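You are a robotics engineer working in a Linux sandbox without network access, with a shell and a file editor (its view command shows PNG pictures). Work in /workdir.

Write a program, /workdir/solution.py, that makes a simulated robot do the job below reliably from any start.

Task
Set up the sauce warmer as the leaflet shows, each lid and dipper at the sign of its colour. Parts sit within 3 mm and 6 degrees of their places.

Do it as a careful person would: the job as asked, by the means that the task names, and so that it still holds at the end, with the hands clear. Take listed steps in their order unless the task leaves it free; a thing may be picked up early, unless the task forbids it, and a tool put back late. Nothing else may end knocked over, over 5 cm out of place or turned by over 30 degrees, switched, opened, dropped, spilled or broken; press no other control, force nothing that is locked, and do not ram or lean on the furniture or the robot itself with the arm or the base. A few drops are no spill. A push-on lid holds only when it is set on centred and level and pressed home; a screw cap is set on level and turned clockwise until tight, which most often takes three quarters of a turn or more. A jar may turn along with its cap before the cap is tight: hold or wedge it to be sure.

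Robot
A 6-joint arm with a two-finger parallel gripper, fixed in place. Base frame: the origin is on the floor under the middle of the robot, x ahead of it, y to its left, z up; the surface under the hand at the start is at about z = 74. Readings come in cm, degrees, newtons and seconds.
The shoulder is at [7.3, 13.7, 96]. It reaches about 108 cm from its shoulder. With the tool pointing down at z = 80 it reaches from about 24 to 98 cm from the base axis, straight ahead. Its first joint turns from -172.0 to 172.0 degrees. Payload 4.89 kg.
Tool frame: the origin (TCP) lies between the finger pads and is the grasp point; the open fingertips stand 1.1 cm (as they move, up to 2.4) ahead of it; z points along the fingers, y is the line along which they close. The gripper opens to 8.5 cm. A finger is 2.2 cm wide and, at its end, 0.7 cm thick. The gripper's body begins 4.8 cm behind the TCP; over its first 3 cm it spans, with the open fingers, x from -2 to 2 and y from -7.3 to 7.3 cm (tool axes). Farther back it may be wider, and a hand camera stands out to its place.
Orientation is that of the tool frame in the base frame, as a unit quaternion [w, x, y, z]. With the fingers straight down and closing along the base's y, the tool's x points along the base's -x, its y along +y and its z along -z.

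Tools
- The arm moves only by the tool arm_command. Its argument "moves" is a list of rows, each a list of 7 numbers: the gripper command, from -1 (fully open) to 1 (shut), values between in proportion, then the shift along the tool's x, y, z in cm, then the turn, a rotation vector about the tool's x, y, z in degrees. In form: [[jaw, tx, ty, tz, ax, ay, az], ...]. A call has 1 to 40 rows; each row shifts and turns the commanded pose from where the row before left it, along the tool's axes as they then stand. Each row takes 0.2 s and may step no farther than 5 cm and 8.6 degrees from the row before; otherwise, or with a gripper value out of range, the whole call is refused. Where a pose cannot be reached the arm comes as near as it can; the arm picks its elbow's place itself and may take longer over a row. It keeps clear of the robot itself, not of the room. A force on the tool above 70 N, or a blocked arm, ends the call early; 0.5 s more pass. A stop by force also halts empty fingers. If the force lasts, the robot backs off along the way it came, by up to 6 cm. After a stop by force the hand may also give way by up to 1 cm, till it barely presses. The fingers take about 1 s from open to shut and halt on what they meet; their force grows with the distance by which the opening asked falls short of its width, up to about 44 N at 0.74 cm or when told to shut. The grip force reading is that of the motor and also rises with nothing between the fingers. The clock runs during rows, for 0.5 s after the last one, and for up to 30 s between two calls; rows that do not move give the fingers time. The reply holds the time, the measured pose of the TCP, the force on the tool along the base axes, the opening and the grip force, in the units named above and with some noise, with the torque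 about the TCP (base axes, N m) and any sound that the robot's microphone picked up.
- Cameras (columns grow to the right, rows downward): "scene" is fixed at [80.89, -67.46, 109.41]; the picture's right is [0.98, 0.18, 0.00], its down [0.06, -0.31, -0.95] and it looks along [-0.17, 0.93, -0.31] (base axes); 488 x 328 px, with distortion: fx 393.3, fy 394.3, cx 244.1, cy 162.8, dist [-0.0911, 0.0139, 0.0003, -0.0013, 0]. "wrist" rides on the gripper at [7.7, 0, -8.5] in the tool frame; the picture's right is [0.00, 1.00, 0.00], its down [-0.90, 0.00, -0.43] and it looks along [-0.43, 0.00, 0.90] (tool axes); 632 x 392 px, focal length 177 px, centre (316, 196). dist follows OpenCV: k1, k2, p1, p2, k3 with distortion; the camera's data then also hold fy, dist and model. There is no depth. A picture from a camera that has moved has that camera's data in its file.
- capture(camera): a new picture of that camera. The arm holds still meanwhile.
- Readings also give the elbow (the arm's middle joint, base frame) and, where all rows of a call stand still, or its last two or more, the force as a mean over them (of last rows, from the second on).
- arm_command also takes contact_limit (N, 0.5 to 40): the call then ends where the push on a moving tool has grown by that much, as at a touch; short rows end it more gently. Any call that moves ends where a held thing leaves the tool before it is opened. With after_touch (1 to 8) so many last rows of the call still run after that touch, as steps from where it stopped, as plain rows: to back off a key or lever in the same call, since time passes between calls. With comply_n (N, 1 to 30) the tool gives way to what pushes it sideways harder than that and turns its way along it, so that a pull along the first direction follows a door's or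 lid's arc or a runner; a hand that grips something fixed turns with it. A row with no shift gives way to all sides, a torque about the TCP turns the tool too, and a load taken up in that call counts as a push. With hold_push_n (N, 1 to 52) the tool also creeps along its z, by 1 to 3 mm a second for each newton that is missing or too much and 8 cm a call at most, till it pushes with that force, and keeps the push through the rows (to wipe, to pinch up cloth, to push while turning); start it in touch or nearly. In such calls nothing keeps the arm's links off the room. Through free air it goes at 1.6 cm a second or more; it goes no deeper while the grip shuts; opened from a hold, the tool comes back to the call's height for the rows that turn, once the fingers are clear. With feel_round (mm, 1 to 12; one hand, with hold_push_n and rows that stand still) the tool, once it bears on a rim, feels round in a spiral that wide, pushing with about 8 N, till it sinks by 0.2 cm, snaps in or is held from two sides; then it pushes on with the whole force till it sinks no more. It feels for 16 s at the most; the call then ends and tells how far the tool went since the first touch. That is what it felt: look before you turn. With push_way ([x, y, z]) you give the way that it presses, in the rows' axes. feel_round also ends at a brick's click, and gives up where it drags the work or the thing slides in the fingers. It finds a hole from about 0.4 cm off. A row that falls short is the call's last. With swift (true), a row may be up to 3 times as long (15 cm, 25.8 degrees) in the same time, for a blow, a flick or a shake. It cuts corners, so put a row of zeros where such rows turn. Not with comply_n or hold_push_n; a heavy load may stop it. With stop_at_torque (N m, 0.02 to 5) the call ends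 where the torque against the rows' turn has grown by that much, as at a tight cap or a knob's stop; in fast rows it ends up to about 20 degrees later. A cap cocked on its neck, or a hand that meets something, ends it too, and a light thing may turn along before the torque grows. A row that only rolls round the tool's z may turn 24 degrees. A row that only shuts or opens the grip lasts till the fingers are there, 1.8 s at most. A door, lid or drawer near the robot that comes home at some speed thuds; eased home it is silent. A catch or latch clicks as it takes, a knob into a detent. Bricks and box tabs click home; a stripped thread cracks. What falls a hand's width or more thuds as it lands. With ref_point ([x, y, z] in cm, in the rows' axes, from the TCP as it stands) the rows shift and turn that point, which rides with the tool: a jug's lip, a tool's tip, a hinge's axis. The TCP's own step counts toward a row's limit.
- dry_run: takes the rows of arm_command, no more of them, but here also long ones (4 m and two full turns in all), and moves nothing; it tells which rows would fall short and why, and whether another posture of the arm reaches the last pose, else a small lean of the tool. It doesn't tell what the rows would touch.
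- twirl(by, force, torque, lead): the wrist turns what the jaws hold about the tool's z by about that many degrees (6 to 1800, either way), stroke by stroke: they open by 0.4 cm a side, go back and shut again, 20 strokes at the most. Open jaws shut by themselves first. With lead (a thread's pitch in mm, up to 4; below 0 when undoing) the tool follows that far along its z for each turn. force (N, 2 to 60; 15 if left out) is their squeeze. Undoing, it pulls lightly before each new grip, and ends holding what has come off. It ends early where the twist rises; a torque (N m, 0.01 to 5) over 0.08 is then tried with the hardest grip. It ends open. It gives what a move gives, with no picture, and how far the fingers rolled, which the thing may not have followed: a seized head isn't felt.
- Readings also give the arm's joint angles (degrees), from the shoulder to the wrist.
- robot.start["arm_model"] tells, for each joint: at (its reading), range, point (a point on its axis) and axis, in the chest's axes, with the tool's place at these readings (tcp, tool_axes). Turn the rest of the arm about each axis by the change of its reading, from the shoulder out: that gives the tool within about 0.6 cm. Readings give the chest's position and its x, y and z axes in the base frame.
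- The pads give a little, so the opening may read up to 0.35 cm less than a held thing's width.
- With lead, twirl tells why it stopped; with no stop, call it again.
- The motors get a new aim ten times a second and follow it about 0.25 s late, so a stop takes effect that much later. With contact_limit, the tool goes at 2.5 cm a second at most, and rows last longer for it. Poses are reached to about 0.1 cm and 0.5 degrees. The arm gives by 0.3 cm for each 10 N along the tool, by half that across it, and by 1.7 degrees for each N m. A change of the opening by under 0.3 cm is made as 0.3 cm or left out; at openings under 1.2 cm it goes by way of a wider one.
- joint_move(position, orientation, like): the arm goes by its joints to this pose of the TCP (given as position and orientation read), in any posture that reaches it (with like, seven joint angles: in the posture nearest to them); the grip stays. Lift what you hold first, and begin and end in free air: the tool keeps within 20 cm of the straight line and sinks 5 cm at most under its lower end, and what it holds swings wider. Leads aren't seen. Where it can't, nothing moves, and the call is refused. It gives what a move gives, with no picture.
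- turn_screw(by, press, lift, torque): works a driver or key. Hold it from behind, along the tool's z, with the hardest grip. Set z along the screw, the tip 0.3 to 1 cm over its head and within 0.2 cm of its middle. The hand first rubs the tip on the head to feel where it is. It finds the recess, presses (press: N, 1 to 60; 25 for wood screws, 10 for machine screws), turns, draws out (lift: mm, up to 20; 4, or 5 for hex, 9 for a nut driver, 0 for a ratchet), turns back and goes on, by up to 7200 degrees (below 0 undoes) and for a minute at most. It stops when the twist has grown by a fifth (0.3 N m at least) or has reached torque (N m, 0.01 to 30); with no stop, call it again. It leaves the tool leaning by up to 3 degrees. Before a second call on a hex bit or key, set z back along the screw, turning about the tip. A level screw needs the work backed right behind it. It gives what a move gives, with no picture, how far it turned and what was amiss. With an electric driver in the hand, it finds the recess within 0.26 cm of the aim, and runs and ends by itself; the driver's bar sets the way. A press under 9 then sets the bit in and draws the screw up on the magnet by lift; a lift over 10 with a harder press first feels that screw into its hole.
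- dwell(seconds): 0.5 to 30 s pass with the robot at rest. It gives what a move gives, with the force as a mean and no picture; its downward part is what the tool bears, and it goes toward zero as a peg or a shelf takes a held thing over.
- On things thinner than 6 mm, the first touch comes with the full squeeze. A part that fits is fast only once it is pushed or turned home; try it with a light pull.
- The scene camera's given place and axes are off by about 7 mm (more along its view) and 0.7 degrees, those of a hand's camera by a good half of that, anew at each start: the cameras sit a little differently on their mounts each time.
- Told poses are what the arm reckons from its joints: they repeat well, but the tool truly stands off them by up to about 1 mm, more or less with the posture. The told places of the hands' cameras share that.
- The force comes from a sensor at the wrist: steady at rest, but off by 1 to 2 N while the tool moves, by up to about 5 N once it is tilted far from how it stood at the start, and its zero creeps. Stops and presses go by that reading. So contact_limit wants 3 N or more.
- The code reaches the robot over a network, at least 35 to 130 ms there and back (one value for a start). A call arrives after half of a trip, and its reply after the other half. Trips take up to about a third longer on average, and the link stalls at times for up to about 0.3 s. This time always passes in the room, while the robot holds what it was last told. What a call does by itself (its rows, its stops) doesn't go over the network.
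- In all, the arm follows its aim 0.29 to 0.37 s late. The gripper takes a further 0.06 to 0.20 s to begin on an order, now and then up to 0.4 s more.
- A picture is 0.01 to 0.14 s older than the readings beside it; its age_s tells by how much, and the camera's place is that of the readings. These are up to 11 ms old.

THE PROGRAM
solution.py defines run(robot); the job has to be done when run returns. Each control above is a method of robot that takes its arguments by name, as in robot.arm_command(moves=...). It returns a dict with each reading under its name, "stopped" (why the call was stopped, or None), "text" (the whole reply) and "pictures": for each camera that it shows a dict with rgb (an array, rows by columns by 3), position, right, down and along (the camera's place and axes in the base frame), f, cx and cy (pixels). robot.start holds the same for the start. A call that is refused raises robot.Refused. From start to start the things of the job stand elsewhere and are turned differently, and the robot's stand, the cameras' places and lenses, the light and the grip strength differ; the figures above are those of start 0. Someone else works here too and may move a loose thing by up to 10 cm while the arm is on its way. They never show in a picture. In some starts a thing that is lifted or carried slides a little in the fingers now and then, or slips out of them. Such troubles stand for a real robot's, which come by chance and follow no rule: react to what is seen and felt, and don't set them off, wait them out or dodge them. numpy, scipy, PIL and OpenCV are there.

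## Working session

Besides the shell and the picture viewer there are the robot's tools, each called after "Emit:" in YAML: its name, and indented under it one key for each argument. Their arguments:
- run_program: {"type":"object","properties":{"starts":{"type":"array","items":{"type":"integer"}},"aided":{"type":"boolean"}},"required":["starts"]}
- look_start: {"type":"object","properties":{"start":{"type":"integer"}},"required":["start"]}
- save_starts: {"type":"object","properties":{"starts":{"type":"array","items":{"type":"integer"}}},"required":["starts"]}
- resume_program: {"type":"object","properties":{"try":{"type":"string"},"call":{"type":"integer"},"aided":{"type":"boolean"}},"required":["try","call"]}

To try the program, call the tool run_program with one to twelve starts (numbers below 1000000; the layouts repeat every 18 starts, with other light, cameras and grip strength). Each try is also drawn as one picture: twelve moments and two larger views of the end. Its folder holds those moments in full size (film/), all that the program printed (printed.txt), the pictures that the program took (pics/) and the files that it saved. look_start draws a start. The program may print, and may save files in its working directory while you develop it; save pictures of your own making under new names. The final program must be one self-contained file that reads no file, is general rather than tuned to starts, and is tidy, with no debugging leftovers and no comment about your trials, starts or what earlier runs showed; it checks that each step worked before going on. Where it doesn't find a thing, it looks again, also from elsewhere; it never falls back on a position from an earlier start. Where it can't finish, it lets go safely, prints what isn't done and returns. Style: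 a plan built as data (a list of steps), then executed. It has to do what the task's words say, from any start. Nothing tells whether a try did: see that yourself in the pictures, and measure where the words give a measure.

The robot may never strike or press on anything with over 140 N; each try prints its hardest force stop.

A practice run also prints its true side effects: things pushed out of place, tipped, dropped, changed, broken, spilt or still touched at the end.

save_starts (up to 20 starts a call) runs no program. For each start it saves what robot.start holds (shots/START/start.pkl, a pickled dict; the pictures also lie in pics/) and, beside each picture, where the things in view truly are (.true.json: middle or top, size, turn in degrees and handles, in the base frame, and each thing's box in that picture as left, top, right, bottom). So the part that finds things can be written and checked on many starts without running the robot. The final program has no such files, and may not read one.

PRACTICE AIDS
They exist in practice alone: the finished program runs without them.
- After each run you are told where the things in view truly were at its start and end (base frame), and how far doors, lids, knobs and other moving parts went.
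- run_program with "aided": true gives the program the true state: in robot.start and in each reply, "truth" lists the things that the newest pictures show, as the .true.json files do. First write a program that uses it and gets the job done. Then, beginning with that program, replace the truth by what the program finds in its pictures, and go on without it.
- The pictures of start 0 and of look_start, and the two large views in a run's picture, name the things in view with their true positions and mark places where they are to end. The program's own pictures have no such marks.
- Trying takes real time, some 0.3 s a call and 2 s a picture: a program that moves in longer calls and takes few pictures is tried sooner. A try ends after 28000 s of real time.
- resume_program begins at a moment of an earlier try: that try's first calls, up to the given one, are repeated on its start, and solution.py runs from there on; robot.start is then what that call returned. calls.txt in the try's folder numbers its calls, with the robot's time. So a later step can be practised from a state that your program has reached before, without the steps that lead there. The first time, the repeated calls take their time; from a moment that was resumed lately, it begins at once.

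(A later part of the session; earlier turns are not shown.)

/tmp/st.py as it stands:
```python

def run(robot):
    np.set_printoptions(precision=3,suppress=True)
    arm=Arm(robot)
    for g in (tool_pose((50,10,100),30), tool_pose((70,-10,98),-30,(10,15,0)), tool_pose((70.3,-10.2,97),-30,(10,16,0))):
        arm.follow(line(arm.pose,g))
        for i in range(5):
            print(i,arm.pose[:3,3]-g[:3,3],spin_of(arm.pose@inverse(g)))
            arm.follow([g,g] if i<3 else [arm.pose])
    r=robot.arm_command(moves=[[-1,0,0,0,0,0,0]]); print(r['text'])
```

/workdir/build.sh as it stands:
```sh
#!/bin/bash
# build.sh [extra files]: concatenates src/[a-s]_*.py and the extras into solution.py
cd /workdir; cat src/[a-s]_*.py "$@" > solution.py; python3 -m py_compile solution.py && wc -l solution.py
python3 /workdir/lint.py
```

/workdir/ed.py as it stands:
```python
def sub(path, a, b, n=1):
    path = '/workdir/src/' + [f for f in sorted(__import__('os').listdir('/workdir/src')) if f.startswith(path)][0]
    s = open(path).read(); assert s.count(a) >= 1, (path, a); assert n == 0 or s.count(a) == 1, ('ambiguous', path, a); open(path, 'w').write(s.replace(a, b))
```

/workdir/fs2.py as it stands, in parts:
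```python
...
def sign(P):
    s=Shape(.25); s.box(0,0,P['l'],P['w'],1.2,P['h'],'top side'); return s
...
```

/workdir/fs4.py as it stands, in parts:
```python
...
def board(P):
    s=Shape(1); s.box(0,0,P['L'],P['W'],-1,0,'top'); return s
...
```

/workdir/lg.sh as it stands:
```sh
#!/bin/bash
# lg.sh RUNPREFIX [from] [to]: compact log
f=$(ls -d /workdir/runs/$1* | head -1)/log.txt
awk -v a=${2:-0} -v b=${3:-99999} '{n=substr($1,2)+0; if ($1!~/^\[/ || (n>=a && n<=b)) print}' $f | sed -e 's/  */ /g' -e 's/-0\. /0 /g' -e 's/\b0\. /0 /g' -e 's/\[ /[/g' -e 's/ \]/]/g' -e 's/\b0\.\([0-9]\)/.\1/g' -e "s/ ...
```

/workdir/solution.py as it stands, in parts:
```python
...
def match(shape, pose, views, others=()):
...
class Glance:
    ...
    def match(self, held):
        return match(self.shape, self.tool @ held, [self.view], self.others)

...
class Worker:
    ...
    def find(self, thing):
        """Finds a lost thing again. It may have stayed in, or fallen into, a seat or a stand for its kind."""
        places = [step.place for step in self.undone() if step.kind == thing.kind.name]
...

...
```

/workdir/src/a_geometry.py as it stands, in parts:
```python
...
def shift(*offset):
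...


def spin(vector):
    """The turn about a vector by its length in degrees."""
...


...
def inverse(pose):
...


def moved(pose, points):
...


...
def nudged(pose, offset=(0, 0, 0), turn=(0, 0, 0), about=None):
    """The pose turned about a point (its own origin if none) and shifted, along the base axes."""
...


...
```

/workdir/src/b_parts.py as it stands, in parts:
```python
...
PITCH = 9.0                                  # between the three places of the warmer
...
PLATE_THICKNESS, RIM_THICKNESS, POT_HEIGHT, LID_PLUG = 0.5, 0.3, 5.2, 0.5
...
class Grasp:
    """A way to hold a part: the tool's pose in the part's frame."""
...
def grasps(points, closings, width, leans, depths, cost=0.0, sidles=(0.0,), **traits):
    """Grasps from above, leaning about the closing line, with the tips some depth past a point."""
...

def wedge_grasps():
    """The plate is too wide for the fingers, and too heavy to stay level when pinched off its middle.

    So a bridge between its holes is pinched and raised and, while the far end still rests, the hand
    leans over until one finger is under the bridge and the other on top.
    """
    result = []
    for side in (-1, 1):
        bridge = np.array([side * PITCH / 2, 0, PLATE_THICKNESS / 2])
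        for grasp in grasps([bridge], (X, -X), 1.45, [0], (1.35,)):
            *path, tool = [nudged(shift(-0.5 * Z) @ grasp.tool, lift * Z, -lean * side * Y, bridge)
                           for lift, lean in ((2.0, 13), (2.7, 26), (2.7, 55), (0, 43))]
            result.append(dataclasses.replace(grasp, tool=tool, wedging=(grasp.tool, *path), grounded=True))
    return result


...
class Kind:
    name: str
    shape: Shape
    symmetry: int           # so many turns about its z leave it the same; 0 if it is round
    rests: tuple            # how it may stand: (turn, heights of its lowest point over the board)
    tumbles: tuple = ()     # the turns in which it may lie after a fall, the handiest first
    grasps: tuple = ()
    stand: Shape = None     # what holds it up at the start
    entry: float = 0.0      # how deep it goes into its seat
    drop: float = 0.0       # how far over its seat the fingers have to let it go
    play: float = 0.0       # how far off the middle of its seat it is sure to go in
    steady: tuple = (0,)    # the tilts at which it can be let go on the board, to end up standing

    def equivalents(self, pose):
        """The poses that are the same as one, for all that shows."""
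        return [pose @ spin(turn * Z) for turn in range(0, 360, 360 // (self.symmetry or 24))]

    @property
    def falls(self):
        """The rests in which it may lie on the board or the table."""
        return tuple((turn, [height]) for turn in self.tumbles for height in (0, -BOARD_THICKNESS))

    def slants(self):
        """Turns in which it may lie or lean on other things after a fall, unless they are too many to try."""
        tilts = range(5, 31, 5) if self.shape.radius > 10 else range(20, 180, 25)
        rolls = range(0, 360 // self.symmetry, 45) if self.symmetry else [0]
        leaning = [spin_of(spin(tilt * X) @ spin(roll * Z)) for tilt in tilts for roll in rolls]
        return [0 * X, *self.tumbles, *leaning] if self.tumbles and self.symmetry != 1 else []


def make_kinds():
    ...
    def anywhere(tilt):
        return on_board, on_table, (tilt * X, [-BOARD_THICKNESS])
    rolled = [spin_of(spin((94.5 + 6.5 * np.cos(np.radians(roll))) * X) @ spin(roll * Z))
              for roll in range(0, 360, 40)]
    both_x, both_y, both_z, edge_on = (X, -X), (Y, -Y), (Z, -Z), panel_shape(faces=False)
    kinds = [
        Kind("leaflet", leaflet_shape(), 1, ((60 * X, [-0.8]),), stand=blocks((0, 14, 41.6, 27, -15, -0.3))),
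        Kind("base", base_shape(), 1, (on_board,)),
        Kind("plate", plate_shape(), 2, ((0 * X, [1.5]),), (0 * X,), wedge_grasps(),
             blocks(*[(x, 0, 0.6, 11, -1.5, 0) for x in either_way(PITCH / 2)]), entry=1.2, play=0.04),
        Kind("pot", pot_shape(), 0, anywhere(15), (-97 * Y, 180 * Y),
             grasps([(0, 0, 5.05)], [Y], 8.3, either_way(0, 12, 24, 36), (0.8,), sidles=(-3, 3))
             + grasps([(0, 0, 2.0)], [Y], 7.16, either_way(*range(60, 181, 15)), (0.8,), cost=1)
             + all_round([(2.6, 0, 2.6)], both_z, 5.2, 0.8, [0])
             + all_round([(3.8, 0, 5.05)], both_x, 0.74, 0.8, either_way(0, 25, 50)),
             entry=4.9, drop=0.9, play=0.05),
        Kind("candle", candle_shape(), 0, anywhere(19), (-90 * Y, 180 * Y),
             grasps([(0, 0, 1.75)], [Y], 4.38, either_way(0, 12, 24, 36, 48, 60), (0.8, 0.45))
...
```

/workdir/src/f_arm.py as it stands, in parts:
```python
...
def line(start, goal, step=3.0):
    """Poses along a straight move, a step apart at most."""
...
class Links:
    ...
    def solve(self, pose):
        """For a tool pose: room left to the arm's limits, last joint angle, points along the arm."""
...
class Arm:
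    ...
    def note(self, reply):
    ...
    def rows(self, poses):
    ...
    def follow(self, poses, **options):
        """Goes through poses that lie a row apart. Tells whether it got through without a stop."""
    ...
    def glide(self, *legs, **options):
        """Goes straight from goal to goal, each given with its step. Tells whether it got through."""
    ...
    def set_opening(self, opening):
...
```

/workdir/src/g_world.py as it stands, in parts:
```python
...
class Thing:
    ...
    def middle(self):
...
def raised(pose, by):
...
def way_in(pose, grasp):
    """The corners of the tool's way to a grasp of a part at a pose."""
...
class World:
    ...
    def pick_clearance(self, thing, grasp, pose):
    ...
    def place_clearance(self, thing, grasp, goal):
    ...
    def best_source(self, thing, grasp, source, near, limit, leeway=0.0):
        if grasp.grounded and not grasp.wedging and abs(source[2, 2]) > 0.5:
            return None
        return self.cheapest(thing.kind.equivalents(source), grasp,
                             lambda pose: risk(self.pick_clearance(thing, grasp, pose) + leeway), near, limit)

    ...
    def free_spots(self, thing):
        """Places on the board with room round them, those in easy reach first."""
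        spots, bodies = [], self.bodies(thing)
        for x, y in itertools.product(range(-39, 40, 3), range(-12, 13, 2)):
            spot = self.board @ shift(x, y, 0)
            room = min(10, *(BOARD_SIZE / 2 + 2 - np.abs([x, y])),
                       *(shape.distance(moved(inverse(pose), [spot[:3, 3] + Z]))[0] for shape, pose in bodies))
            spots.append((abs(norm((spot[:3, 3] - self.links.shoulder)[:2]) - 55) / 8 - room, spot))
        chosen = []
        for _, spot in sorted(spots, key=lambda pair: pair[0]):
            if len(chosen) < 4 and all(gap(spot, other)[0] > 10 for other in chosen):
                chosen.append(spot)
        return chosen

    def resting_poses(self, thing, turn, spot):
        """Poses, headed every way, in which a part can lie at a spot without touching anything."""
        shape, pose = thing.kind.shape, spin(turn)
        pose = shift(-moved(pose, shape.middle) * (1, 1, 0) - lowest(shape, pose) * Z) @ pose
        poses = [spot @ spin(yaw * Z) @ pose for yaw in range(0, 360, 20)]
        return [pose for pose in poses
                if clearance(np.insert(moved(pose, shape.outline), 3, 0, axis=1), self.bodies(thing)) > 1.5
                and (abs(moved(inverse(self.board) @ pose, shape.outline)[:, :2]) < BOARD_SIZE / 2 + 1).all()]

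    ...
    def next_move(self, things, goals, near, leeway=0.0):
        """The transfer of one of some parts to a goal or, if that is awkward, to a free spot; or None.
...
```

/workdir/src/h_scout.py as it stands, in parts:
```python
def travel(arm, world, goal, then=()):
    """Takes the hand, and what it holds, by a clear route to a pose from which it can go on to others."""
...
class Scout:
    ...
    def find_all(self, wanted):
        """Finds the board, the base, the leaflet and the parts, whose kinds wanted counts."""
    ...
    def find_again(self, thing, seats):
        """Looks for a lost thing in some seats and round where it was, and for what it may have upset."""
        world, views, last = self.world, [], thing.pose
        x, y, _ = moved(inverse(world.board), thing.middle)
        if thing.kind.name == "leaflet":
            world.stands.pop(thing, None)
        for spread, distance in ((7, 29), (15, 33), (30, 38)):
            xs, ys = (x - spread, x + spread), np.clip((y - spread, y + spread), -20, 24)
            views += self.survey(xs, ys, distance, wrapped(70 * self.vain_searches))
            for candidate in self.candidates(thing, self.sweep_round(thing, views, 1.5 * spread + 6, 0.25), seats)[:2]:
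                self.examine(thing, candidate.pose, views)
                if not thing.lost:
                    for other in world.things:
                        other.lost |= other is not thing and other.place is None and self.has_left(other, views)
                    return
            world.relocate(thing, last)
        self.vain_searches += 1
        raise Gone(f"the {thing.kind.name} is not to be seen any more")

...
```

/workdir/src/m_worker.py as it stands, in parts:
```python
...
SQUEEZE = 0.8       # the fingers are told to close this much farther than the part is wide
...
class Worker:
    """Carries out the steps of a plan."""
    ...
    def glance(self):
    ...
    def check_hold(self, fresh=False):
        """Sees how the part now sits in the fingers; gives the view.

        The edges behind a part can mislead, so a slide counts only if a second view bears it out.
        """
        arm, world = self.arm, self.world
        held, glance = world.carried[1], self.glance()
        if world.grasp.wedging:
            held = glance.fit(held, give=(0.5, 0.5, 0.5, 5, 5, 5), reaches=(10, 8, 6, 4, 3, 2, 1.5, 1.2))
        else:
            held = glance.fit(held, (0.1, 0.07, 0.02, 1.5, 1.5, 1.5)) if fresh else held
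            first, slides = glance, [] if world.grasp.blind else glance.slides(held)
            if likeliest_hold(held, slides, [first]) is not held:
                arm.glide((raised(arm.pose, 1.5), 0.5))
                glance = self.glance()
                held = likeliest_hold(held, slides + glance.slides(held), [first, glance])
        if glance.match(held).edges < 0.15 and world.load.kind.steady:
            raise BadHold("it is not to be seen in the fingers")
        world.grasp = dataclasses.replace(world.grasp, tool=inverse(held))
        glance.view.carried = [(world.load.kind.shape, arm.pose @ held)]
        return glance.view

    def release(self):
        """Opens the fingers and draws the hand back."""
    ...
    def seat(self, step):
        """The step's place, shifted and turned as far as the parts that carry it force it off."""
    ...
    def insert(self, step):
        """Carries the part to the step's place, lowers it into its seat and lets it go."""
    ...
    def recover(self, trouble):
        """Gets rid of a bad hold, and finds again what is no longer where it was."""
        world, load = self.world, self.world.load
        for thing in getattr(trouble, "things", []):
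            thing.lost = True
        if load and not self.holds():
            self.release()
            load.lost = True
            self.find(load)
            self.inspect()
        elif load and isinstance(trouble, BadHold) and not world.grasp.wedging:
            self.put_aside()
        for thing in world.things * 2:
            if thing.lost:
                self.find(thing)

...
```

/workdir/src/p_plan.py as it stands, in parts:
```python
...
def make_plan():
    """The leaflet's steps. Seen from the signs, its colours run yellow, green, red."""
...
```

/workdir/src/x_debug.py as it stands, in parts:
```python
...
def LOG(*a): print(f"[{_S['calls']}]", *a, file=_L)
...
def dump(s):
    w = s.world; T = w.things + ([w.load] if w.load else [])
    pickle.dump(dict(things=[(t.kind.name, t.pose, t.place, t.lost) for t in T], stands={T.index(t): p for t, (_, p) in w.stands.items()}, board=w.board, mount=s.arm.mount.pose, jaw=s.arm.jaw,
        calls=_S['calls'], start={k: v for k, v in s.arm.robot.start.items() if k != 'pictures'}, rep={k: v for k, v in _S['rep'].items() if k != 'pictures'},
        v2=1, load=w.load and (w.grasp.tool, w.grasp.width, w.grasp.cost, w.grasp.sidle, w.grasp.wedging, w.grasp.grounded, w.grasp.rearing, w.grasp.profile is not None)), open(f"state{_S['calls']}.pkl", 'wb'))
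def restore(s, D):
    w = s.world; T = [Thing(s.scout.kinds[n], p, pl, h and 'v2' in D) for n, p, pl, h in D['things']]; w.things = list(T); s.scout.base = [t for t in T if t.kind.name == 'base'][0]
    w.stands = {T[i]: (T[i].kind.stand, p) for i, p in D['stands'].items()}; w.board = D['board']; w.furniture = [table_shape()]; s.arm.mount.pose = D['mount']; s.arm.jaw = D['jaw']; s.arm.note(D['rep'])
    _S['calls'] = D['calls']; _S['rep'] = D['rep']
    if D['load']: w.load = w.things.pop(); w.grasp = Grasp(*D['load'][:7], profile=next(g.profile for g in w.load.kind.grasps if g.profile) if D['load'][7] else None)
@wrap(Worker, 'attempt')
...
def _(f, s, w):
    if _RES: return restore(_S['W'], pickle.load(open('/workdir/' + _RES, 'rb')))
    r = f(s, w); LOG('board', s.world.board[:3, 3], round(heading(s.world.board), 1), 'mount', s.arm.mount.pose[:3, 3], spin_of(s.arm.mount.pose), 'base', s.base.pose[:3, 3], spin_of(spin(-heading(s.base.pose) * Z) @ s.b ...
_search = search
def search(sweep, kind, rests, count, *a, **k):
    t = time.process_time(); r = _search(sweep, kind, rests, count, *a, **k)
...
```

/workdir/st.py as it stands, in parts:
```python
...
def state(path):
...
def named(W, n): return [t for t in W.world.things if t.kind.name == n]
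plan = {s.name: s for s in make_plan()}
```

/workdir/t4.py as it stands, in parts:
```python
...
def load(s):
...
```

```bash
cd /workdir && for r in runs/0[2-4]*; do if [ -f $r/log.txt ]; then n=$(grep -c "top plate: pick" $r/log.txt); s=$(grep -c "SITS plate True" $r/log.txt); h=$(grep -A6 "top plate: pick" $r/log.txt | grep -E "hold|SLID" | head -2 | sed -e 's/  */ /g' | cut -c1-75 | tr '\n' '|'); [ $n -gt 0 ] && echo "$r picks=$n sits=$s $h"; fi; done; grep -l "left the tool" runs/0[3-4]*/log.txt | wc -l;  grep -h -B0 "TROUBLE.*\(left the tool\|slipped\)" runs/0[3-4]*/log.txt | wc -l
```

```text
runs/022_start4 picks=1 sits=0 
runs/025_start4 picks=1 sits=0 [153] SLID w1.36 e0.85 c1.0 s0.2 [0.01 0.05 0.4 ] [ 0.2 -0.3 -0.1]|[156] SLID w1.36 e0.87 c1.0 s0.2 [ 0. -0.01 0.01] [0. 0.1 0.2]|
runs/027_start0 picks=1 sits=0 [153] SLID w1.37 e0.90 c1.0 s0.2 [-0.02 -0.01 0.33] [-0.3 0.4 0.2]|[156] SLID w1.32 e0.73 c1.0 s0.2 [ 0.28 -0.38 -0.04] [-5. -0.7 -0.8]|
runs/027_start2 picks=1 sits=0 [167] SLID w1.40 e0.82 c1.0 s0.2 [ 0.01 -0.05 0.39] [0.4 0.1 0.1]|[170] SLID w1.40 e0.74 c1.0 s0.2 [-0.04 0.05 -0.08] [-0.1 -0.1 -0.1]|
runs/027_start5 picks=1 sits=0 [157] SLID w1.36 e0.83 c1.0 s0.2 [-0.03 -0. 0.22] [ 0.2 -0.2 -0.2]|[160] SLID w1.36 e0.90 c1.0 s0.2 [-0.13 0.02 0.05] [-0. 0.1 0.2]|
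runs/031_start0 picks=1 sits=1 [156] SLID w1.40 e0.90 c1.0 s0.2 [0.02 0. 0.41] [0.2 0.3 0. ]|[159] SLID w1.32 e0.72 c1.0 s0.2 [ 0.22 -0.35 -0.04] [-4.5 -0.8 -0.7]|
runs/031_start4 picks=1 sits=1 [164] SLID w1.36 e0.85 c1.0 s0.2 [-0.05 -0.01 0.37] [-0.1 -0.1 -0.2]|[167] SLID w1.40 e0.88 c1.0 s0.2 [0.02 0.05 0.07] [0.1 0.2 0.3]|
runs/033_start19 picks=1 sits=1 [181] SLID w1.40 e0.77 c1.0 s0.2 [-0.04 -0.03 0.35] [-1.2 0. -0.4] |[184] hold w1.40 e0.66 c1.0 s0.2 [0.11 0.08 0.05] [ 0.1 0. -0.1] |
runs/033_start28 picks=1 sits=1 [167] SLID w1.39 e0.90 c1.0 s0.2 [-0.08 0.01 0.48] [-0.2 -0.3 -0. ] |[170] hold w1.39 e0.87 c1.0 s0.2 [ 0.05 -0.01 -0.06] [0.1 0.1 0. ] |
runs/033_start34 picks=1 sits=1 [152] SLID w1.37 e0.85 c1.0 s0.2 [-0.08 0. 0.29] [-0.1 0.3 -0.3] |[155] hold w1.37 e0.87 c1.0 s0.2 [-0.08 0.06 0.04] [0.3 0.2 0.4] |
runs/035_start21 picks=1 sits=1 [151] SLID w1.40 e0.84 c1.0 s0.2 [-0.06 -0.03 0.3 ] [-0.4 0.1 -0.1] |[154] hold w1.40 e0.82 c1.0 s0.2 [-0.01 -0.01 -0.05] [0.2 0.3 0.3] |
runs/035_start24 picks=1 sits=1 [153] SLID w1.40 e0.88 c1.0 s0.2 [0. 0.08 0.39] [-0.2 0. -0.1] |[156] hold w1.40 e0.88 c1.0 s0.2 [-0.02 -0.06 -0.01] [-0.1 0.3 0.1] |
runs/035_start32 picks=1 sits=1 [153] SLID w1.37 e0.80 c1.0 s0.2 [-0.02 -0.01 0.4 ] [ 0.1 -0.3 0.1] |[156] hold w1.37 e0.78 c1.0 s0.2 [-0.06 0.02 0.04] [-0. 0.1 -0.2] |
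runs/035_start34 picks=1 sits=1 [167] SLID w1.37 e0.85 c1.0 s0.2 [-0.07 -0.01 0.26] [ 0.1 0.2 -0.4] |[170] hold w1.37 e0.84 c1.0 s0.2 [-0.06 0.02 0.05] [ 0.2 -0.1 0.4] |
runs/037_start20 picks=1 sits=1 [171] SLID w1.37 e0.81 c1.0 s0.2 [-0.04 0.01 0.33] [0. 0.3 0.1] |[174] hold w1.37 e0.63 c1.0 s0.2 [ 0.01 -0.1 0.05] [ 0. 0.2 -0.3] |
runs/037_start27 picks=1 sits=1 [172] SLID w1.40 e0.87 c1.0 s0.2 [-0.06 0.01 0.3 ] [-0.2 0.1 -0.1] |[175] hold w1.36 e0.84 c1.0 s0.2 [-0.05 -0.01 -0.02] [0.1 0.2 0.1] |
runs/037_start34 picks=1 sits=1 [158] hold w1.37 e0.86 c1.0 s0.2 [-0.05 -0.01 0.22] [-0.1 0.2 -0.4] |[161] hold w1.37 e0.84 c1.0 s0.2 [-0.07 0.03 0.06] [0.3 0. 0.2] |
runs/037_start35 picks=1 sits=1 [158] SLID w1.40 e0.83 c1.0 s0.2 [-0.01 -0.02 0.34] [-0.3 0.5 -0.1] |[161] hold w1.36 e0.80 c1.0 s0.2 [0.04 0.08 0.07] [0. 0. 0.2] |
runs/038_start22 picks=1 sits=1 [163] SLID w1.37 e0.79 c1.0 s0.2 [0.01 0.03 0.42] [ 0.2 -0.4 -0.3] |[166] hold w1.37 e0.85 c1.0 s0.2 [ 0.04 -0.03 -0.04] [0. 0.2 0.2] |
runs/038_start23 picks=1 sits=1 [163] SLID w1.41 e0.80 c1.0 s0.2 [-0.04 0.08 0.35] [-0.1 -0. -0.1] |[166] hold w1.41 e0.81 c1.0 s0.2 [ 0.09 -0.03 -0.04] [-0. 0.2 0.3] |
runs/038_start26 picks=1 sits=1 [161] SLID w1.36 e0.88 c1.0 s0.2 [-0.04 0.08 0.35] [-0. 0. -0.2] |[164] hold w1.36 e0.90 c1.0 s0.2 [ 0.02 -0.07 -0.07] [0.1 0.1 0.3] |
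runs/038_start29 picks=1 sits=1 [164] SLID w1.40 e0.75 c1.0 s0.2 [ 0.01 -0.01 0.42] [-0.3 0.6 -0. ] |[167] hold w1.40 e0.83 c1.0 s0.2 [-0.1 0.03 0.01] [0.1 0.1 0.1] |
runs/038_start30 picks=1 sits=1 [168] SLID w1.39 e0.79 c1.0 s0.2 [-0.05 0.04 0.37] [-0.4 0.3 -0.3] |[171] hold w1.39 e0.75 c1.0 s0.2 [-0.03 -0.06 -0.06] [0.1 0.2 0.3] |
runs/038_start31 picks=1 sits=1 [165] SLID w1.40 e0.77 c1.0 s0.2 [0.02 0.05 0.29] [-0.7 0.1 0.1] |[168] hold w1.40 e0.80 c1.0 s0.2 [ 0.07 -0.02 0.02] [ 0.1 0.1 -0. ] |
runs/038_start33 picks=1 sits=1 [164] SLID w1.40 e0.81 c1.0 s0.2 [-0.01 -0.02 0.34] [-0.3 0. -0.1] |[167] hold w1.40 e0.85 c1.0 s0.2 [-0.03 0.07 0.03] [-0. 0.1 0.2] |
runs/042_start7 picks=1 sits=3 [184] SLID w1.36 e0.81 c1.0 s0.2 [-0.05 0.02 0.3 ] [0.4 0.5 0.4] |[187] SLID w1.36 e0.67 c1.0 s0.2 [ 0.19 -0.08 -0.15] [-0.8 -1.3 -0.4] |
runs/043_start15 picks=1 sits=2 [140] SLID w1.39 e0.81 c1.0 s0.2 [ 0. -0.01 0.37] [ 0. 0.4 -0.1] |[143] hold w1.39 e0.83 c1.0 s0.2 [-0. 0.11 -0.02] [-0. 0.1 0.2] |
runs/044_start13 picks=1 sits=0 
runs/044_start16 picks=1 sits=1 [186] SLID w1.40 e0.89 c1.0 s0.2 [-0.01 -0.02 0.33] [-0.4 0.4 -0.1] |[189] SLID w1.40 e0.86 c1.0 s0.2 [0.03 0.07 0.58] [ 0.2 -0. 0.4] |
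runs/044_start5 picks=1 sits=1 [202] SLID w1.36 e0.83 c1.0 s0.2 [-0.04 0.06 0.26] [ 0.3 -0.1 -0.1] |[205] hold w1.36 e0.91 c1.0 s0.2 [-0.05 -0.01 0.04] [0. 0.1 0.3] |
runs/044_start9 picks=1 sits=0 [179] SLID w1.37 e0.89 c1.0 s0.2 [-0.02 0.05 0.41] [-0.1 0.1 -0.1] |
11
31
```

```bash
cd /workdir && cp -r src src_bak_044 && cat ed.py && for f in runs/0[3-4]*/log.txt; do [ -f ${f%log.txt}solution.py ] || continue; grep -H -B3 "CMD.*left the tool" $f | grep -E "left the tool|pick at" | sed -e 's/  */ /g' -e 's/runs.//' -e 's/.log.txt//' | cut -c1-110 ; done | grep -c "left the"; python3 - <<'E'
import glob,re
for f in sorted(glob.glob('/workdir/runs/0[2-4]*/log.txt')):
    L=open(f).read().split('\n'); last=None
    for i,l in enumerate(L):
        m=re.match(r'\[(\d+)\] (.*): pick at',l)
        if m: last=(int(m[1]),m[2])
        m=re.match(r'\[(\d+)\]\s+CMD.*row (\d+): the held thing left',l)
        if m and last and 'INJECT' not in L[i+1]: print(f[14:26],last[1],'call +',int(m[1])-last[0],'row',m[2], [x[x.find('[',5):] for x in L[i:i+3] if 'TROUBLE' in x])
E
```

```text
def sub(path, a, b, n=1):
    path = '/workdir/src/' + [f for f in sorted(__import__('os').listdir('/workdir/src')) if f.startswith(path)][0]
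    s = open(path).read(); assert s.count(a) >= 1, (path, a); assert n == 0 or s.count(a) == 1, ('ambiguous', path, a); open(path, 'w').write(s.replace(a, b))
15
022_start4/l top plate call + 7 row 35 ['s']
027_start0/l right pot call + 10 row 14 ['e']
027_start2/l middle pot call + 10 row 7 ['e']
027_start5/l yellow sign call + 87 row 8 []
035_start21/ green lid call + 7 row 11 ['[45.2 15.2  7.1]']
035_start21/ green sign call + 10 row 7 ['[13.3 -4.2 10.1]']
035_start24/ red dipper call + 10 row 4 ['[25.1  9.  22.1]']
035_start32/ yellow dipper call + 7 row 11 ['[30.4 15.4 17. ]']
037_start34/ middle pot call + 7 row 11 ['[-37.3  11.9   9.5]']
037_start34/ right pot call + 10 row 9 ['[-22.  -13.8   8.9]']
038_start25/ middle candle call + 10 row 9 ['[1.  3.9 9.3]']
038_start25/ middle candle call + 10 row 7 ['[-4.1 -0.8  9.1]']
038_start25/ middle candle call + 10 row 10 ['[-0.1  5.4  7.9]']
040_start8/l left candle call + 7 row 12 ['[12.5 -9.5  7.5]']
043_start15/ red dipper call + 7 row 12 ['[18.5 16.   8.2]']
044_start13/ top plate call + 8 row 39 ['[-25.5  -4.1   7.1]']
044_start16/ green dipper call + 10 row 22 ['[-37.5  11.9   5.3]']
044_start5/l green sign call + 8 row 9 ['[34.3  2.4  5.2]']
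044_start9/l top plate call + 11 row 18 ['[-10.    2.8  14.8]']
```

```bash
cd /workdir && python3 - <<'E'
from ed import sub
sub('b_', '''def wedge_grasps():
    """The plate is too wide for the fingers, and too heavy to stay level when pinched off its middle.

    So a bridge between its holes is pinched and raised and, while the far end still rests, the hand
    leans over until one finger is under the bridge and the other on top.
    """
    result = []
    for side in (-1, 1):
        bridge = np.array([side * PITCH / 2, 0, PLATE_THICKNESS / 2])
''', '''def plate_grasps():
    """The plate is too wide for the fingers, and too heavy to stay level when pinched off its middle.

    So a bridge between its holes is pinched and raised and, while the far end still rests, the hand
    leans over until one finger is under the bridge and the other on top. Where there is no room
    under the plate for that, the pinch has to do.
    """
    result = []
    for side in (-1, 1):
        bridge = np.array([side * PITCH / 2, 0, PLATE_THICKNESS / 2])
        result += grasps([bridge], (X, -X), 1.45, [0], (0.25,), cost=3, grounded=True, makeshift=True)
''')
sub('b_', '(0 * X,), wedge_grasps(),', '(0 * X,), plate_grasps(),')
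sub('b_', 'entry=1.2, play=0.04),', 'entry=1.2, play=0.04,\n             heavy=True),')
sub('b_', '''to end up standing
''', '''to end up standing
    heavy: bool = False     # it sags in the fingers, shoves what it falls on, and is put down only on its stand
''')
sub('g_', '''        if grasp.grounded and not grasp.wedging and abs(source[2, 2]) > 0.5:''', '''        if grasp.grounded and not thing.kind.heavy and abs(source[2, 2]) > 0.5:''')
sub('g_', '''        spots, bodies = [], self.bodies(thing)
''', '''        if thing.kind.heavy:
            return [self.stands[thing][1]]
        spots, bodies = [], self.bodies(thing)
''')
sub('g_', '''        shape, pose = thing.kind.shape, spin(turn)
        pose = shift(-moved''', '''        if thing.kind.heavy:
            return thing.kind.equivalents(spot)
        shape, pose = thing.kind.shape, spin(turn)
        pose = shift(-moved''')
sub('m_', '''        if world.grasp.wedging:
            held = glance.fit''', '''        if world.load.kind.heavy:
            held = glance.fit''')
sub('m_', '''            load.lost = True
            self.find(load)
''', '''            load.lost = True
            if load.kind.heavy:
                self.find(self.scout.base)
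            self.find(load)
''')
sub('h_', '''        world, views, last = self.world, [], thing.pose
''', '''        world, views, last, thing.lost = self.world, [], thing.pose, True
''')
sub('x_', "w.grasp.rearing, w.grasp.profile is not None)), open", "w.grasp.rearing, w.grasp.profile is not None), mk=w.load and w.grasp.makeshift), open")
sub('x_', "w.grasp = Grasp(*D['load'][:7], profile", "w.grasp = Grasp(*D['load'][:7], makeshift=D.get('mk', False), profile")
sub('x_', "    if _RES: return restore(_S['W'], pickle.load(open('/workdir/' + _RES, 'rb')))", "    if _RES:\n        W = _S['W']; restore(W, pickle.load(open('/workdir/' + _RES, 'rb')))\n        if W.world.load: W.recover(None)\n        return")
E
cat > inject.txt <<'E'
{"p":{},"n":1,"skip":["pot","lid","dipper","sign"],"seed":5,"at":[0.25,1.15]}
E
echo runs/044_start9/state181.pkl > resume.txt; ./build.sh src/x_debug.py; python3 - <<'E'
import sys; sys.path.insert(0,'/workdir')
from st import *
W=state('runs/044_start13/state198.pkl'); w=W.world
t=named(W,'plate')[0]; goals=t.kind.equivalents(W.seat(plan['top plate']))
T=w.next_move([t],goals,W.arm.pose)
print(T and (T.cost,T.grasp.makeshift,moved(inverse(w.board),T.goal[:3,3]), w.pick_clearance(t,T.grasp,T.source), w.place_clearance(t,T.grasp,T.goal)))
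E
```

```text
2406 solution.py
long lines: []
(np.float64(5.257532162822827), True, array([-25.49,  -0.01,   1.52]), np.float64(0.5273000751373048), np.float64(0.9005070882284935))
```

Emit:
resume_program:
  try: "044_start9"
  call: 181
  aided: true

```text
start 9: the program ran to its end; ended at 1488 s after 610 calls; force stops 0; side effects: none; picture: runs/045_start9/film.png
truly, at the start (base frame, cm): warmer base middle [63.8, 27.9, 77.0], turned -45.0 degrees; warming candle middle [43.2, 16.4, 76.1], turned 130.0 degrees; sauce pot middle [17.3, 42.8, 77.6], turned -55.0 degrees; yellow knob lid middle [93.1, -2.8, 76.6], turned -92.0 degrees; yellow dipper middle [100.7, 20.9, 75.7], turned -42.0 degrees; yellow dhal sign middle [70.9, -6.0, 77.2], turned -45.0 degrees; warming candle middle [48.3, 22.3, 76.1], turned -48.0 degrees; sauce pot middle [31.8, 50.8, 77.6], turned -45.0 degrees; green knob lid middle [101.0, 8.1, 76.2], turned 101.0 degrees; green dipper middle [78.9, 0.5, 82.0], turned -17.0 degrees; green chutney sign middle [74.8, -2.2, 77.2], turned -45.0 degrees; warming candle middle [66.1, -9.5, 75.7], turned -25.0 degrees; sauce pot middle [44.8, 63.2, 77.4], turned -78.0 degrees; red knob lid middle [81.5, -15.2, 76.6], turned 8.0 degrees; red dipper middle [83.8, 9.7, 82.0], turned 8.0 degrees; red sambal sign middle [64.5, 0.3, 77.2], turned -45.0 degrees
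truly, at the end (base frame, cm): warmer base middle [66.9, 24.2, 77.0], turned -48.0 degrees; warming candle middle [66.2, 23.5, 77.9], turned 140.0 degrees; sauce pot middle [17.3, 42.8, 77.6], turned -55.0 degrees; yellow knob lid middle [93.1, -2.8, 76.6], turned -92.0 degrees; yellow dipper middle [100.7, 20.9, 75.7], turned -42.0 degrees; yellow dhal sign middle [70.9, -6.0, 77.2], turned -45.0 degrees; warming candle middle [60.2, 30.3, 77.9], turned -51.0 degrees; sauce pot middle [31.8, 50.8, 77.6], turned -45.0 degrees; green knob lid middle [101.0, 8.1, 76.2], turned 101.0 degrees; green dipper middle [78.9, 0.5, 82.0], turned -17.0 degrees; green chutney sign middle [74.8, -2.2, 77.2], turned -45.0 degrees; warming candle middle [72.1, 16.8, 77.9], turned 2.0 degrees; sauce pot middle [44.9, 63.2, 77.4], turned -78.0 degrees; red knob lid middle [81.5, -15.2, 76.6], turned 8.0 degrees; red dipper middle [83.8, 9.7, 82.0], turned 8.0 degrees; red sambal sign middle [64.5, 0.3, 77.2], turned -45.0 degrees
top plate: it slipped out of the fingers
top plate: it slipped out of the fingers
top plate: it slipped out of the fingers
top plate: it slipped out of the fingers
top plate: it slipped out of the fingers
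top plate: it slipped out of the fingers
top plate: it slipped out of the fingers
top plate: it slipped out of the fingers
the warmer is set up
```

```bash
cd /workdir; ./lg.sh 045_start9 | grep -v "DRY\|search\|SITS.*True" | cut -c1-150 | head -110
```

```text
[195] cands ['e0.67 c1.0 s1.8 [4.7 6.1 2.] t0']
[204] cands ['e0.66 c1.0 s1.5 [4.7 6. 2.] t0', 'e0.66 c1.0 s1.5 [4.7 6. 2.] t0']
[204] examine base True e0.66 c1.0 s1.5 [0 -.04 .01] [0 0 0.] | true [.1 .12 -.17] tilt 0
[204] LEFT leaflet e0.04 c0.5 s2.4
[204] found again base [0 6.5 2.] -> [4.7 6. 2.] tilt 0
[216] cands ['e0.62 c1.0 s1.4 [-16.5 -.9 .2] t0']
[225] cands ['e0.48 c1.0 s1.4 [-16.5 -.9 .2] t0', 'e0.48 c1.0 s1.4 [-16.5 -.9 .2] t0', 'e0.48 c1.0 s1.4 [-16.5 -.9 .3] t0']
[225] examine plate True e0.48 c1.0 s1.4 [0 .01 -.02] [0 0 -0.] 
[225] found again plate [-6.5 4.4 14.7] -> [-16.5 -.9 .2] tilt 0
[244] refit panel True e0.70 c1.0 s1.7 [.03 .05 -.02] [.6 -.1 .1]
[256] cands ['e0.92 c1.0 s2.2 [-6.2 37.6 12.4] t60']
[265] cands ['e0.93 c1.0 s2.7 [-6.2 37.6 12.7] t59']
[265] examine leaflet True e0.93 c1.0 s2.7 [0 .27 .08] [-.8 -.1 0] 
[265] found again leaflet [-4.8 32.1 12.3] -> [-6.2 37.6 12.7] tilt 59
[265] top plate: pick at [-16.5 -.9 .2] tilt 0 cost 5.5 w1.45 lean 0/0 clr .5/.9 hid .2
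[273] CMD {} stopped in row 7: the held thing left the tool| []
[273] TROUBLE it slipped out of the fingers [-16.1 3.6 4.6]
[287] cands ['e0.67 c1.0 s1.8 [4.7 6.1 2.] t0', 'e0.67 c1.0 s1.8 [4.7 6.1 2.] t0']
[296] cands ['e0.67 c1.0 s1.5 [4.7 6.1 2.] t0', 'e0.67 c1.0 s1.5 [4.7 6.1 2.] t0']
[296] examine base True e0.67 c1.0 s1.5 [-.01 0 0] [0 0 .1] | true [.11 .08 -.17] tilt 0
[296] found again base [4.7 6.1 2.] -> [4.7 6.1 2.] tilt 0
[308] cands ['e0.91 c1.0 s1.4 [-15.9 8.1 .3] t0', 'e0.33 c1.0 s1.5 [-16.2 -1.5 2.] t10']
[317] cands ['e0.89 c1.0 s1.4 [-15.9 8.1 .3] t0']
[317] examine plate True e0.89 c1.0 s1.4 [-.02 .01 0] [0 0 -0.] 
[317] found again plate [-16.4 -.9 2.4] -> [-15.9 8.1 .3] tilt 0
[336] top plate: pick at [-15.9 8.1 .3] tilt 0 cost 5.2 w1.45 lean 0/0 clr .5/.9 hid .2
[344] CMD {} stopped in row 9: the held thing left the tool| []
[344] TROUBLE it slipped out of the fingers [-15.6 12.6 5.2]
[358] cands ['e0.68 c1.0 s1.8 [4.7 6.1 2.] t0', 'e0.68 c1.0 s1.9 [4.7 6.1 2.] t0']
[367] cands ['e0.67 c1.0 s1.5 [4.7 6.1 2.] t0', 'e0.67 c1.0 s1.5 [4.7 6.1 2.] t0']
[367] examine base True e0.67 c1.0 s1.5 [.01 -.01 0] [0 0 .1] | true [.09 .09 -.17] tilt 0
[367] found again base [4.7 6.1 2.] -> [4.7 6.1 2.] tilt 0
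[379] cands ['e0.91 c1.0 s1.5 [-15.9 7.9 .3] t0']
[388] cands ['e0.90 c1.0 s1.4 [-15.9 7.9 .3] t0']
[388] examine plate True e0.90 c1.0 s1.4 [-.03 0 0] [0 0 .1] 
[388] found again plate [-15.9 8.1 3.] -> [-15.9 7.9 .3] tilt 0
[407] top plate: pick at [-15.9 7.9 .3] tilt 0 cost 5.6 w1.45 lean 0/0 clr .5/.9 hid .2
[415] CMD {} stopped in row 9: the held thing left the tool| []
[415] TROUBLE it slipped out of the fingers [-15.6 12.4 5.4]
[429] cands ['e0.68 c1.0 s1.8 [4.7 6.1 2.] t0', 'e0.68 c1.0 s1.8 [4.7 6.1 2.] t0']
[438] cands ['e0.66 c1.0 s1.5 [4.8 6.1 2.] t0', 'e0.66 c1.0 s1.5 [4.8 6.1 2.] t0']
[438] examine base True e0.66 c1.0 s1.5 [.09 .01 .01] [0 0 .1] | true [.03 .06 -.17] tilt 0
[438] found again base [4.7 6.1 2.] -> [4.8 6.1 2.] tilt 0
[450] cands ['e0.93 c1.0 s1.5 [-15.8 7.6 .3] t0']
[459] cands ['e0.89 c1.0 s1.4 [-15.8 7.6 .3] t0']
[459] examine plate True e0.89 c1.0 s1.4 [-.03 .01 0] [0 0 -0.] 
[459] found again plate [-15.9 7.9 3.2] -> [-15.8 7.6 .3] tilt 0
[478] top plate: pick at [-15.8 7.6 .3] tilt 0 cost 5.6 w1.45 lean 0/0 clr .5/.9 hid .2
[486] CMD {} stopped in row 7: the held thing left the tool| []
[486] TROUBLE it slipped out of the fingers [-16.2 3.1 4.5]
[500] cands ['e0.68 c1.0 s1.8 [4.7 6.1 2.] t0', 'e0.68 c1.0 s1.8 [4.7 6.1 2.] t0']
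[509] cands ['e0.67 c1.0 s1.5 [4.7 6. 2.] t0', 'e0.67 c1.0 s1.5 [4.7 6. 2.] t0']
[509] examine base True e0.67 c1.0 s1.5 [-.01 -.02 0] [0 0 .1] | true [.11 .11 -.17] tilt 0
[509] found again base [4.7 6.1 2.] -> [4.7 6. 2.] tilt 0
[521] cands ['e0.92 c1.0 s1.5 [-15.8 7.6 .2] t0']
[530] cands ['e0.89 c1.0 s1.4 [-15.8 7.6 .3] t0']
[530] examine plate True e0.89 c1.0 s1.4 [.03 -.01 .05] [0 0 -.1] 
[530] found again plate [-15.9 7.6 2.3] -> [-15.8 7.6 .3] tilt 0
[549] top plate: pick at [-15.8 7.6 .3] tilt 0 cost 6.2 w1.45 lean 0/0 clr .5/.9 hid .2
[557] CMD {} stopped in row 9: the held thing left the tool| []
[557] TROUBLE it slipped out of the fingers [-15.5 12.1 5.4]
[571] cands ['e0.67 c1.0 s1.8 [4.7 6.1 2.] t0', 'e0.67 c1.0 s1.8 [4.7 6.1 2.] t0']
[580] cands ['e0.67 c1.0 s1.5 [4.7 6. 2.] t0', 'e0.66 c1.0 s1.5 [4.7 6. 2.] t0']
[580] examine base True e0.67 c1.0 s1.5 [0 -.03 0] [0 0 .1] | true [.1 .1 -.17] tilt 0
[580] found again base [4.7 6.1 2.] -> [4.7 6. 2.] tilt 0
[592] cands ['e0.92 c1.0 s1.5 [-15.8 7.4 .3] t0', 'e0.36 c1.0 s1.3 [-16. -1.7 1.9] t10']
[601] cands ['e0.90 c1.0 s1.4 [-15.8 7.4 .3] t0']
[601] examine plate True e0.90 c1.0 s1.4 [-.03 0 0] [0 0 -0.] 
[601] found again plate [-15.7 7.6 3.2] -> [-15.8 7.4 .3] tilt 0
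[620] top plate: pick at [-15.8 7.4 .3] tilt 0 cost 6.3 w1.45 lean 0/0 clr .5/.9 hid .2
[628] CMD {} stopped in row 7: the held thing left the tool| []
[628] TROUBLE it slipped out of the fingers [-16.2 2.9 4.5]
[642] cands ['e0.69 c1.0 s1.9 [4.7 6.1 2.] t0', 'e0.68 c1.0 s1.9 [4.7 6.1 2.] t0']
[651] cands ['e0.67 c1.0 s1.5 [4.7 6.1 2.] t0', 'e0.66 c1.0 s1.5 [4.7 6.1 2.] t0']
[651] examine base True e0.67 c1.0 s1.5 [0 -.01 0] [0 0 .1] | true [.1 .07 -.17] tilt 0
[651] found again base [4.7 6.1 2.] -> [4.7 6.1 2.] tilt 0
[663] cands ['e0.92 c1.0 s1.5 [-15.9 7.4 .3] t0']
[672] cands ['e0.89 c1.0 s1.4 [-15.9 7.4 .3] t0']
[672] examine plate True e0.89 c1.0 s1.4 [-.03 .01 0] [0 0 -.1] 
[672] found again plate [-15.9 7.4 2.3] -> [-15.9 7.4 .3] tilt 0
[691] top plate: pick at [-15.9 7.4 .3] tilt 0 cost 6.6 w1.45 lean 0/0 clr .5/.9 hid .2
[699] CMD {} stopped in row 8: the held thing left the tool| []
[699] TROUBLE it slipped out of the fingers [-15.7 11.8 5.]
[713] cands ['e0.67 c1.0 s1.8 [4.7 6.1 2.] t0', 'e0.67 c1.0 s1.8 [4.7 6.1 2.] t0']
[722] cands ['e0.67 c1.0 s1.5 [4.7 6.1 2.] t0', 'e0.67 c1.0 s1.5 [4.7 6.1 2.] t0']
[722] examine base True e0.67 c1.0 s1.5 [.01 -.01 .01] [0 0 .1] | true [.1 .09 -.17] tilt 0
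[722] found again base [4.7 6.1 2.] -> [4.7 6.1 2.] tilt 0
[734] cands ['e0.92 c1.0 s1.5 [-15.9 7.1 .3] t0']
[743] cands ['e0.89 c1.0 s1.4 [-16. 7. .2] t0']
[743] examine plate True e0.89 c1.0 s1.4 [-.05 .03 -.04] [0 0 -0.] 
[743] found again plate [-15.9 7.3 2.8] -> [-16. 7. .2] tilt 0
[762] top plate: pick at [-16. 7. .2] tilt 0 cost 6.8 w1.45 lean 0/0 clr .5/.9 hid .2
[770] CMD {} stopped in row 7: the held thing left the tool| []
[770] QUIT top plate it slipped out of the fingers
[791] END 1156s real, cpu 338s, clock 1488.4
```

View /workdir/runs/045_start9/film.png

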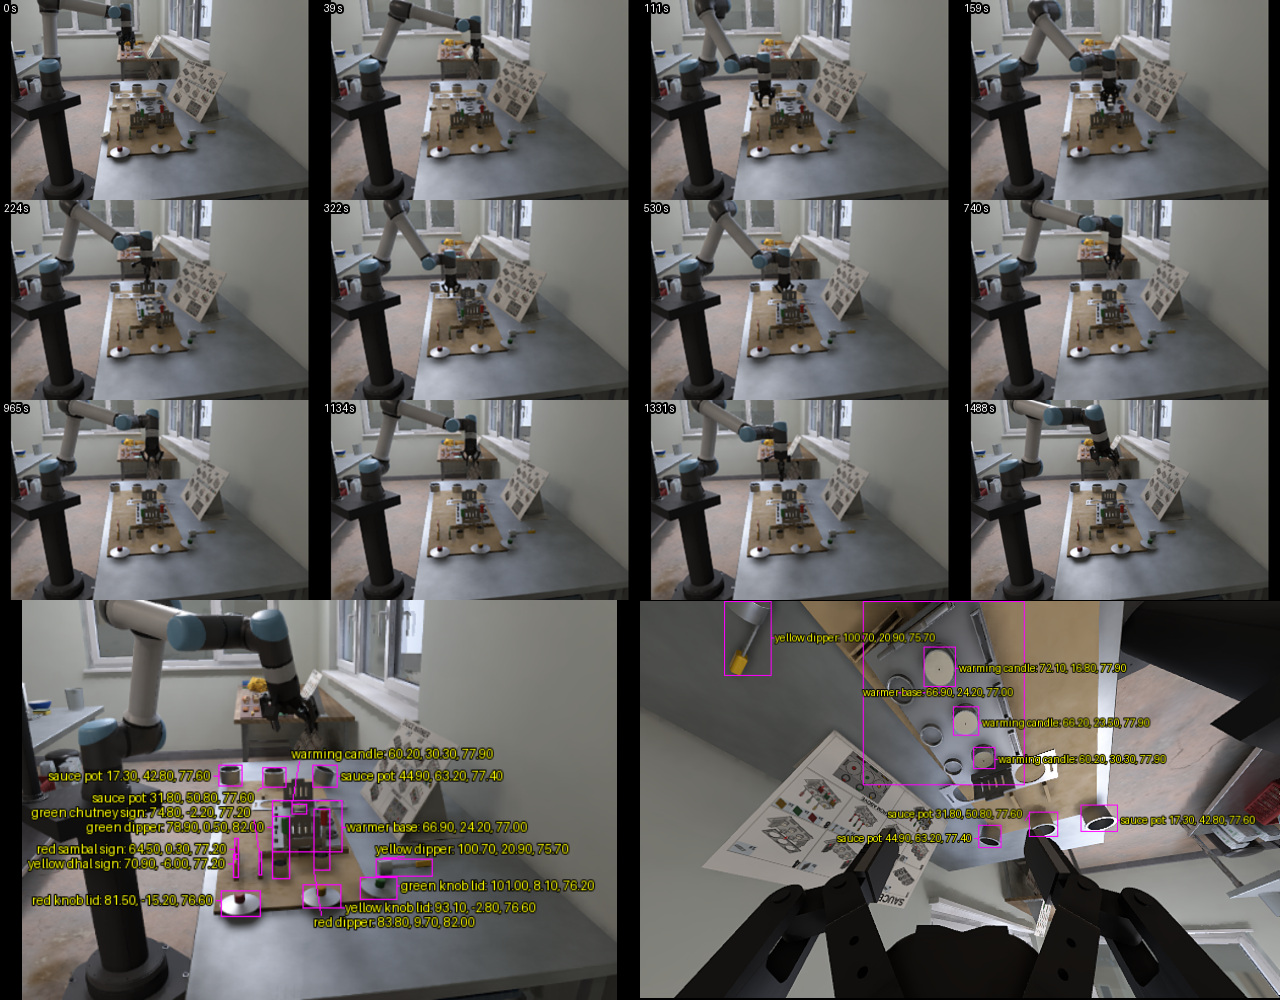

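```bash
cd /workdir && cat > src/y_exp.py <<'E'
def _run(robot):
    W = Worker(robot, make_plan()); arm, world = W.arm, W.world
    W.scout.find_all({})
    t = [t for t in world.things if t.kind.name == 'plate'][0]
    def F(tag):
        r = robot.arm_command(moves=arm.rows([arm.pose] * 3)); arm.note(r)
        LOG(tag, 'w', arm.opening, 'F', arm.force, 'T', np.array(r['wrist_torque']) @ P[:3, :3], arm.stopped)
    best = None
    for g in t.kind.grasps:
        if g.makeshift:
            for P in t.kind.equivalents(t.pose):
                y = moved(inverse(world.board), (P @ g.tool)[:3, 3])[1]
                side = np.sign(g.tool[0, 3])
                arc = [nudged(P @ g.tool, turn=-a * side * P[:3, 1], about=moved(P, (-side * 15.23, 0, 0))) for a in (0, 30, 60)]
                room = min(arm.links.solve(p)[0] for p in arc)
                LOG(y, room)
                if y > 9 and (best is None or room > best[0]): best = room, g, P, side
    _, g, P, side = best
    arm.set_opening(g.opening)
    far, beside, tool = way_in(P, g); travel(arm, world, far)
    arm.glide((raised(tool, .4), .3), contact_limit=8); arm.glide((raised(tool, -.8), .1), contact_limit=3)
    arm.set_opening(g.width - SQUEEZE); F('gripped'); T0 = arm.pose.copy(); LOG((inverse(P) @ T0)[:3, 3])
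    world.things.remove(t); world.load, world.grasp = t, dataclasses.replace(g, tool=inverse(P) @ T0)
    def at(a): return nudged(T0, turn=-a * side * P[:3, 1], about=moved(P, (-side * 15.23, 0, 0)))
    def arc(a, b): return arm.follow([at(x) for x in np.linspace(a, b, int(abs(b - a) / 2.5) + 2)[1:]] + [at(b)])
    for a, b in itertools.pairwise((0, 5, 12, 25, 40, 55)):
        ok = arc(a, b); F(f'tilt {b} {ok}')
        if not ok: return
    W.check_hold()
    for h in (.5, 1, 2, 4):
        ok = arm.glide((raised(at(55), h), .3)); F(f'lift {h} {ok}')
        if not ok: return
    W.check_hold()
    up = arm.pose.copy(); bx = world.board[:3, 0]
    for k in range(2):
        ok = arm.follow([*line(up, nudged(up, 6 * Z - 10 * bx, 25 * Z), 4), *line(nudged(up, 6 * Z - 10 * bx, 25 * Z), up, 4), up]); F(f'shake {ok}')
        if not ok: return
        W.check_hold()
    for a in (45, 35, 25):
        ok = arm.glide((raised(at(a), 2.5), 1)); F(f'air tilt {a} {ok}')
        if not ok: return
        W.check_hold()
    arm.glide((at(25), .3)); arc(25, 0); F('down'); W.release()
E
echo runs/045_start9/state336.pkl > resume.txt; ls runs/045_start9/*.pkl; grep -n "^15[3-7] " runs/045_start9/calls.txt; head -3 runs/045_start9/calls.txt; wc -l runs/045_start9/calls.txt; ./build.sh src/x_debug.py src/y_exp.py
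```

```text
runs/045_start9/fits.pkl
runs/045_start9/state265.pkl
runs/045_start9/state273.pkl
runs/045_start9/state336.pkl
runs/045_start9/state344.pkl
runs/045_start9/state407.pkl
runs/045_start9/state415.pkl
runs/045_start9/state478.pkl
runs/045_start9/state486.pkl
runs/045_start9/state549.pkl
runs/045_start9/state557.pkl
runs/045_start9/state620.pkl
runs/045_start9/state628.pkl
runs/045_start9/state691.pkl
runs/045_start9/state699.pkl
runs/045_start9/state762.pkl
153:153 283.3 s arm_command
154:154 286.2 s arm_command
155:155 286.2 s capture
156:156 286.6 s dry_run
157:157 288.6 s arm_command
1 0.3 s dry_run
2 4.5 s arm_command
3 4.6 s capture
791 runs/045_start9/calls.txt
2449 solution.py
long lines: []
```

Emit:
resume_program:
  try: "045_start9"
  call: 336
  aided: true

```text
start 9: the program crashed; ended at 576 s after 1 calls; force stops 0; side effects: none; picture: runs/046_start9/film.png
truly, at the start (base frame, cm): warmer base middle [63.8, 27.9, 77.0], turned -45.0 degrees; warming candle middle [43.2, 16.4, 76.1], turned 130.0 degrees; sauce pot middle [17.3, 42.8, 77.6], turned -55.0 degrees; yellow knob lid middle [93.1, -2.8, 76.6], turned -92.0 degrees; yellow dipper middle [100.7, 20.9, 75.7], turned -42.0 degrees; yellow dhal sign middle [70.9, -6.0, 77.2], turned -45.0 degrees; warming candle middle [48.3, 22.3, 76.1], turned -48.0 degrees; sauce pot middle [31.8, 50.8, 77.6], turned -45.0 degrees; green knob lid middle [101.0, 8.1, 76.2], turned 101.0 degrees; green dipper middle [78.9, 0.5, 82.0], turned -17.0 degrees; green chutney sign middle [74.8, -2.2, 77.2], turned -45.0 degrees; warming candle middle [66.1, -9.5, 75.7], turned -25.0 degrees; sauce pot middle [44.8, 63.2, 77.4], turned -78.0 degrees; red knob lid middle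 [81.5, -15.2, 76.6], turned 8.0 degrees; red dipper middle [83.8, 9.7, 82.0], turned 8.0 degrees; red sambal sign middle [64.5, 0.3, 77.2], turned -45.0 degrees
truly, at the end (base frame, cm): warmer base middle [63.8, 27.9, 77.0], turned -45.0 degrees; warming candle middle [63.2, 27.2, 77.9], turned 144.0 degrees; sauce pot middle [17.3, 42.8, 77.6], turned -55.0 degrees; yellow knob lid middle [93.1, -2.8, 76.6], turned -92.0 degrees; yellow dipper middle [100.7, 20.9, 75.7], turned -42.0 degrees; yellow dhal sign middle [70.9, -6.0, 77.2], turned -45.0 degrees; warming candle middle [56.8, 33.6, 77.9], turned -48.0 degrees; sauce pot middle [31.8, 50.8, 77.6], turned -45.0 degrees; green knob lid middle [101.0, 8.1, 76.2], turned 101.0 degrees; green dipper middle [78.9, 0.5, 82.0], turned -17.0 degrees; green chutney sign middle [74.8, -2.2, 77.2], turned -45.0 degrees; warming candle middle [69.5, 20.8, 77.9], turned 6.0 degrees; sauce pot middle [44.8, 63.2, 77.4], turned -78.0 degrees; red knob lid middle [81.5, -15.2, 76.6], turned 8.0 degrees; red dipper middle [83.8, 9.7, 82.0], turned 8.0 degrees; red sambal sign middle [64.5, 0.3, 77.2], turned -45.0 degrees
Traceback (most recent call last):
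  File "solution.py", line 2402, in run
    try: _run(_Robot(robot, pickle.load(open('/workdir/' + _RES, 'rb'))['start'] if _RES else robot.start))
         ~~~~^^^^^^^^^^^^^^^^^^^^^^^^^^^^^^^^^^^^^^^^^^^^^^^^^^^^^^^^^^^^^^^^^^^^^^^^^^^^^^^^^^^^^^^^^^^^^^
  File "solution.py", line 2426, in _run
    far, beside, tool = way_in(P, g); travel(arm, world, far)
                                      ~~~~~~^^^^^^^^^^^^^^^^^
  File "solution.py", line 1682, in travel
    raise Trouble("there is no clear route")
<run_path>.Trouble: there is no clear route
```

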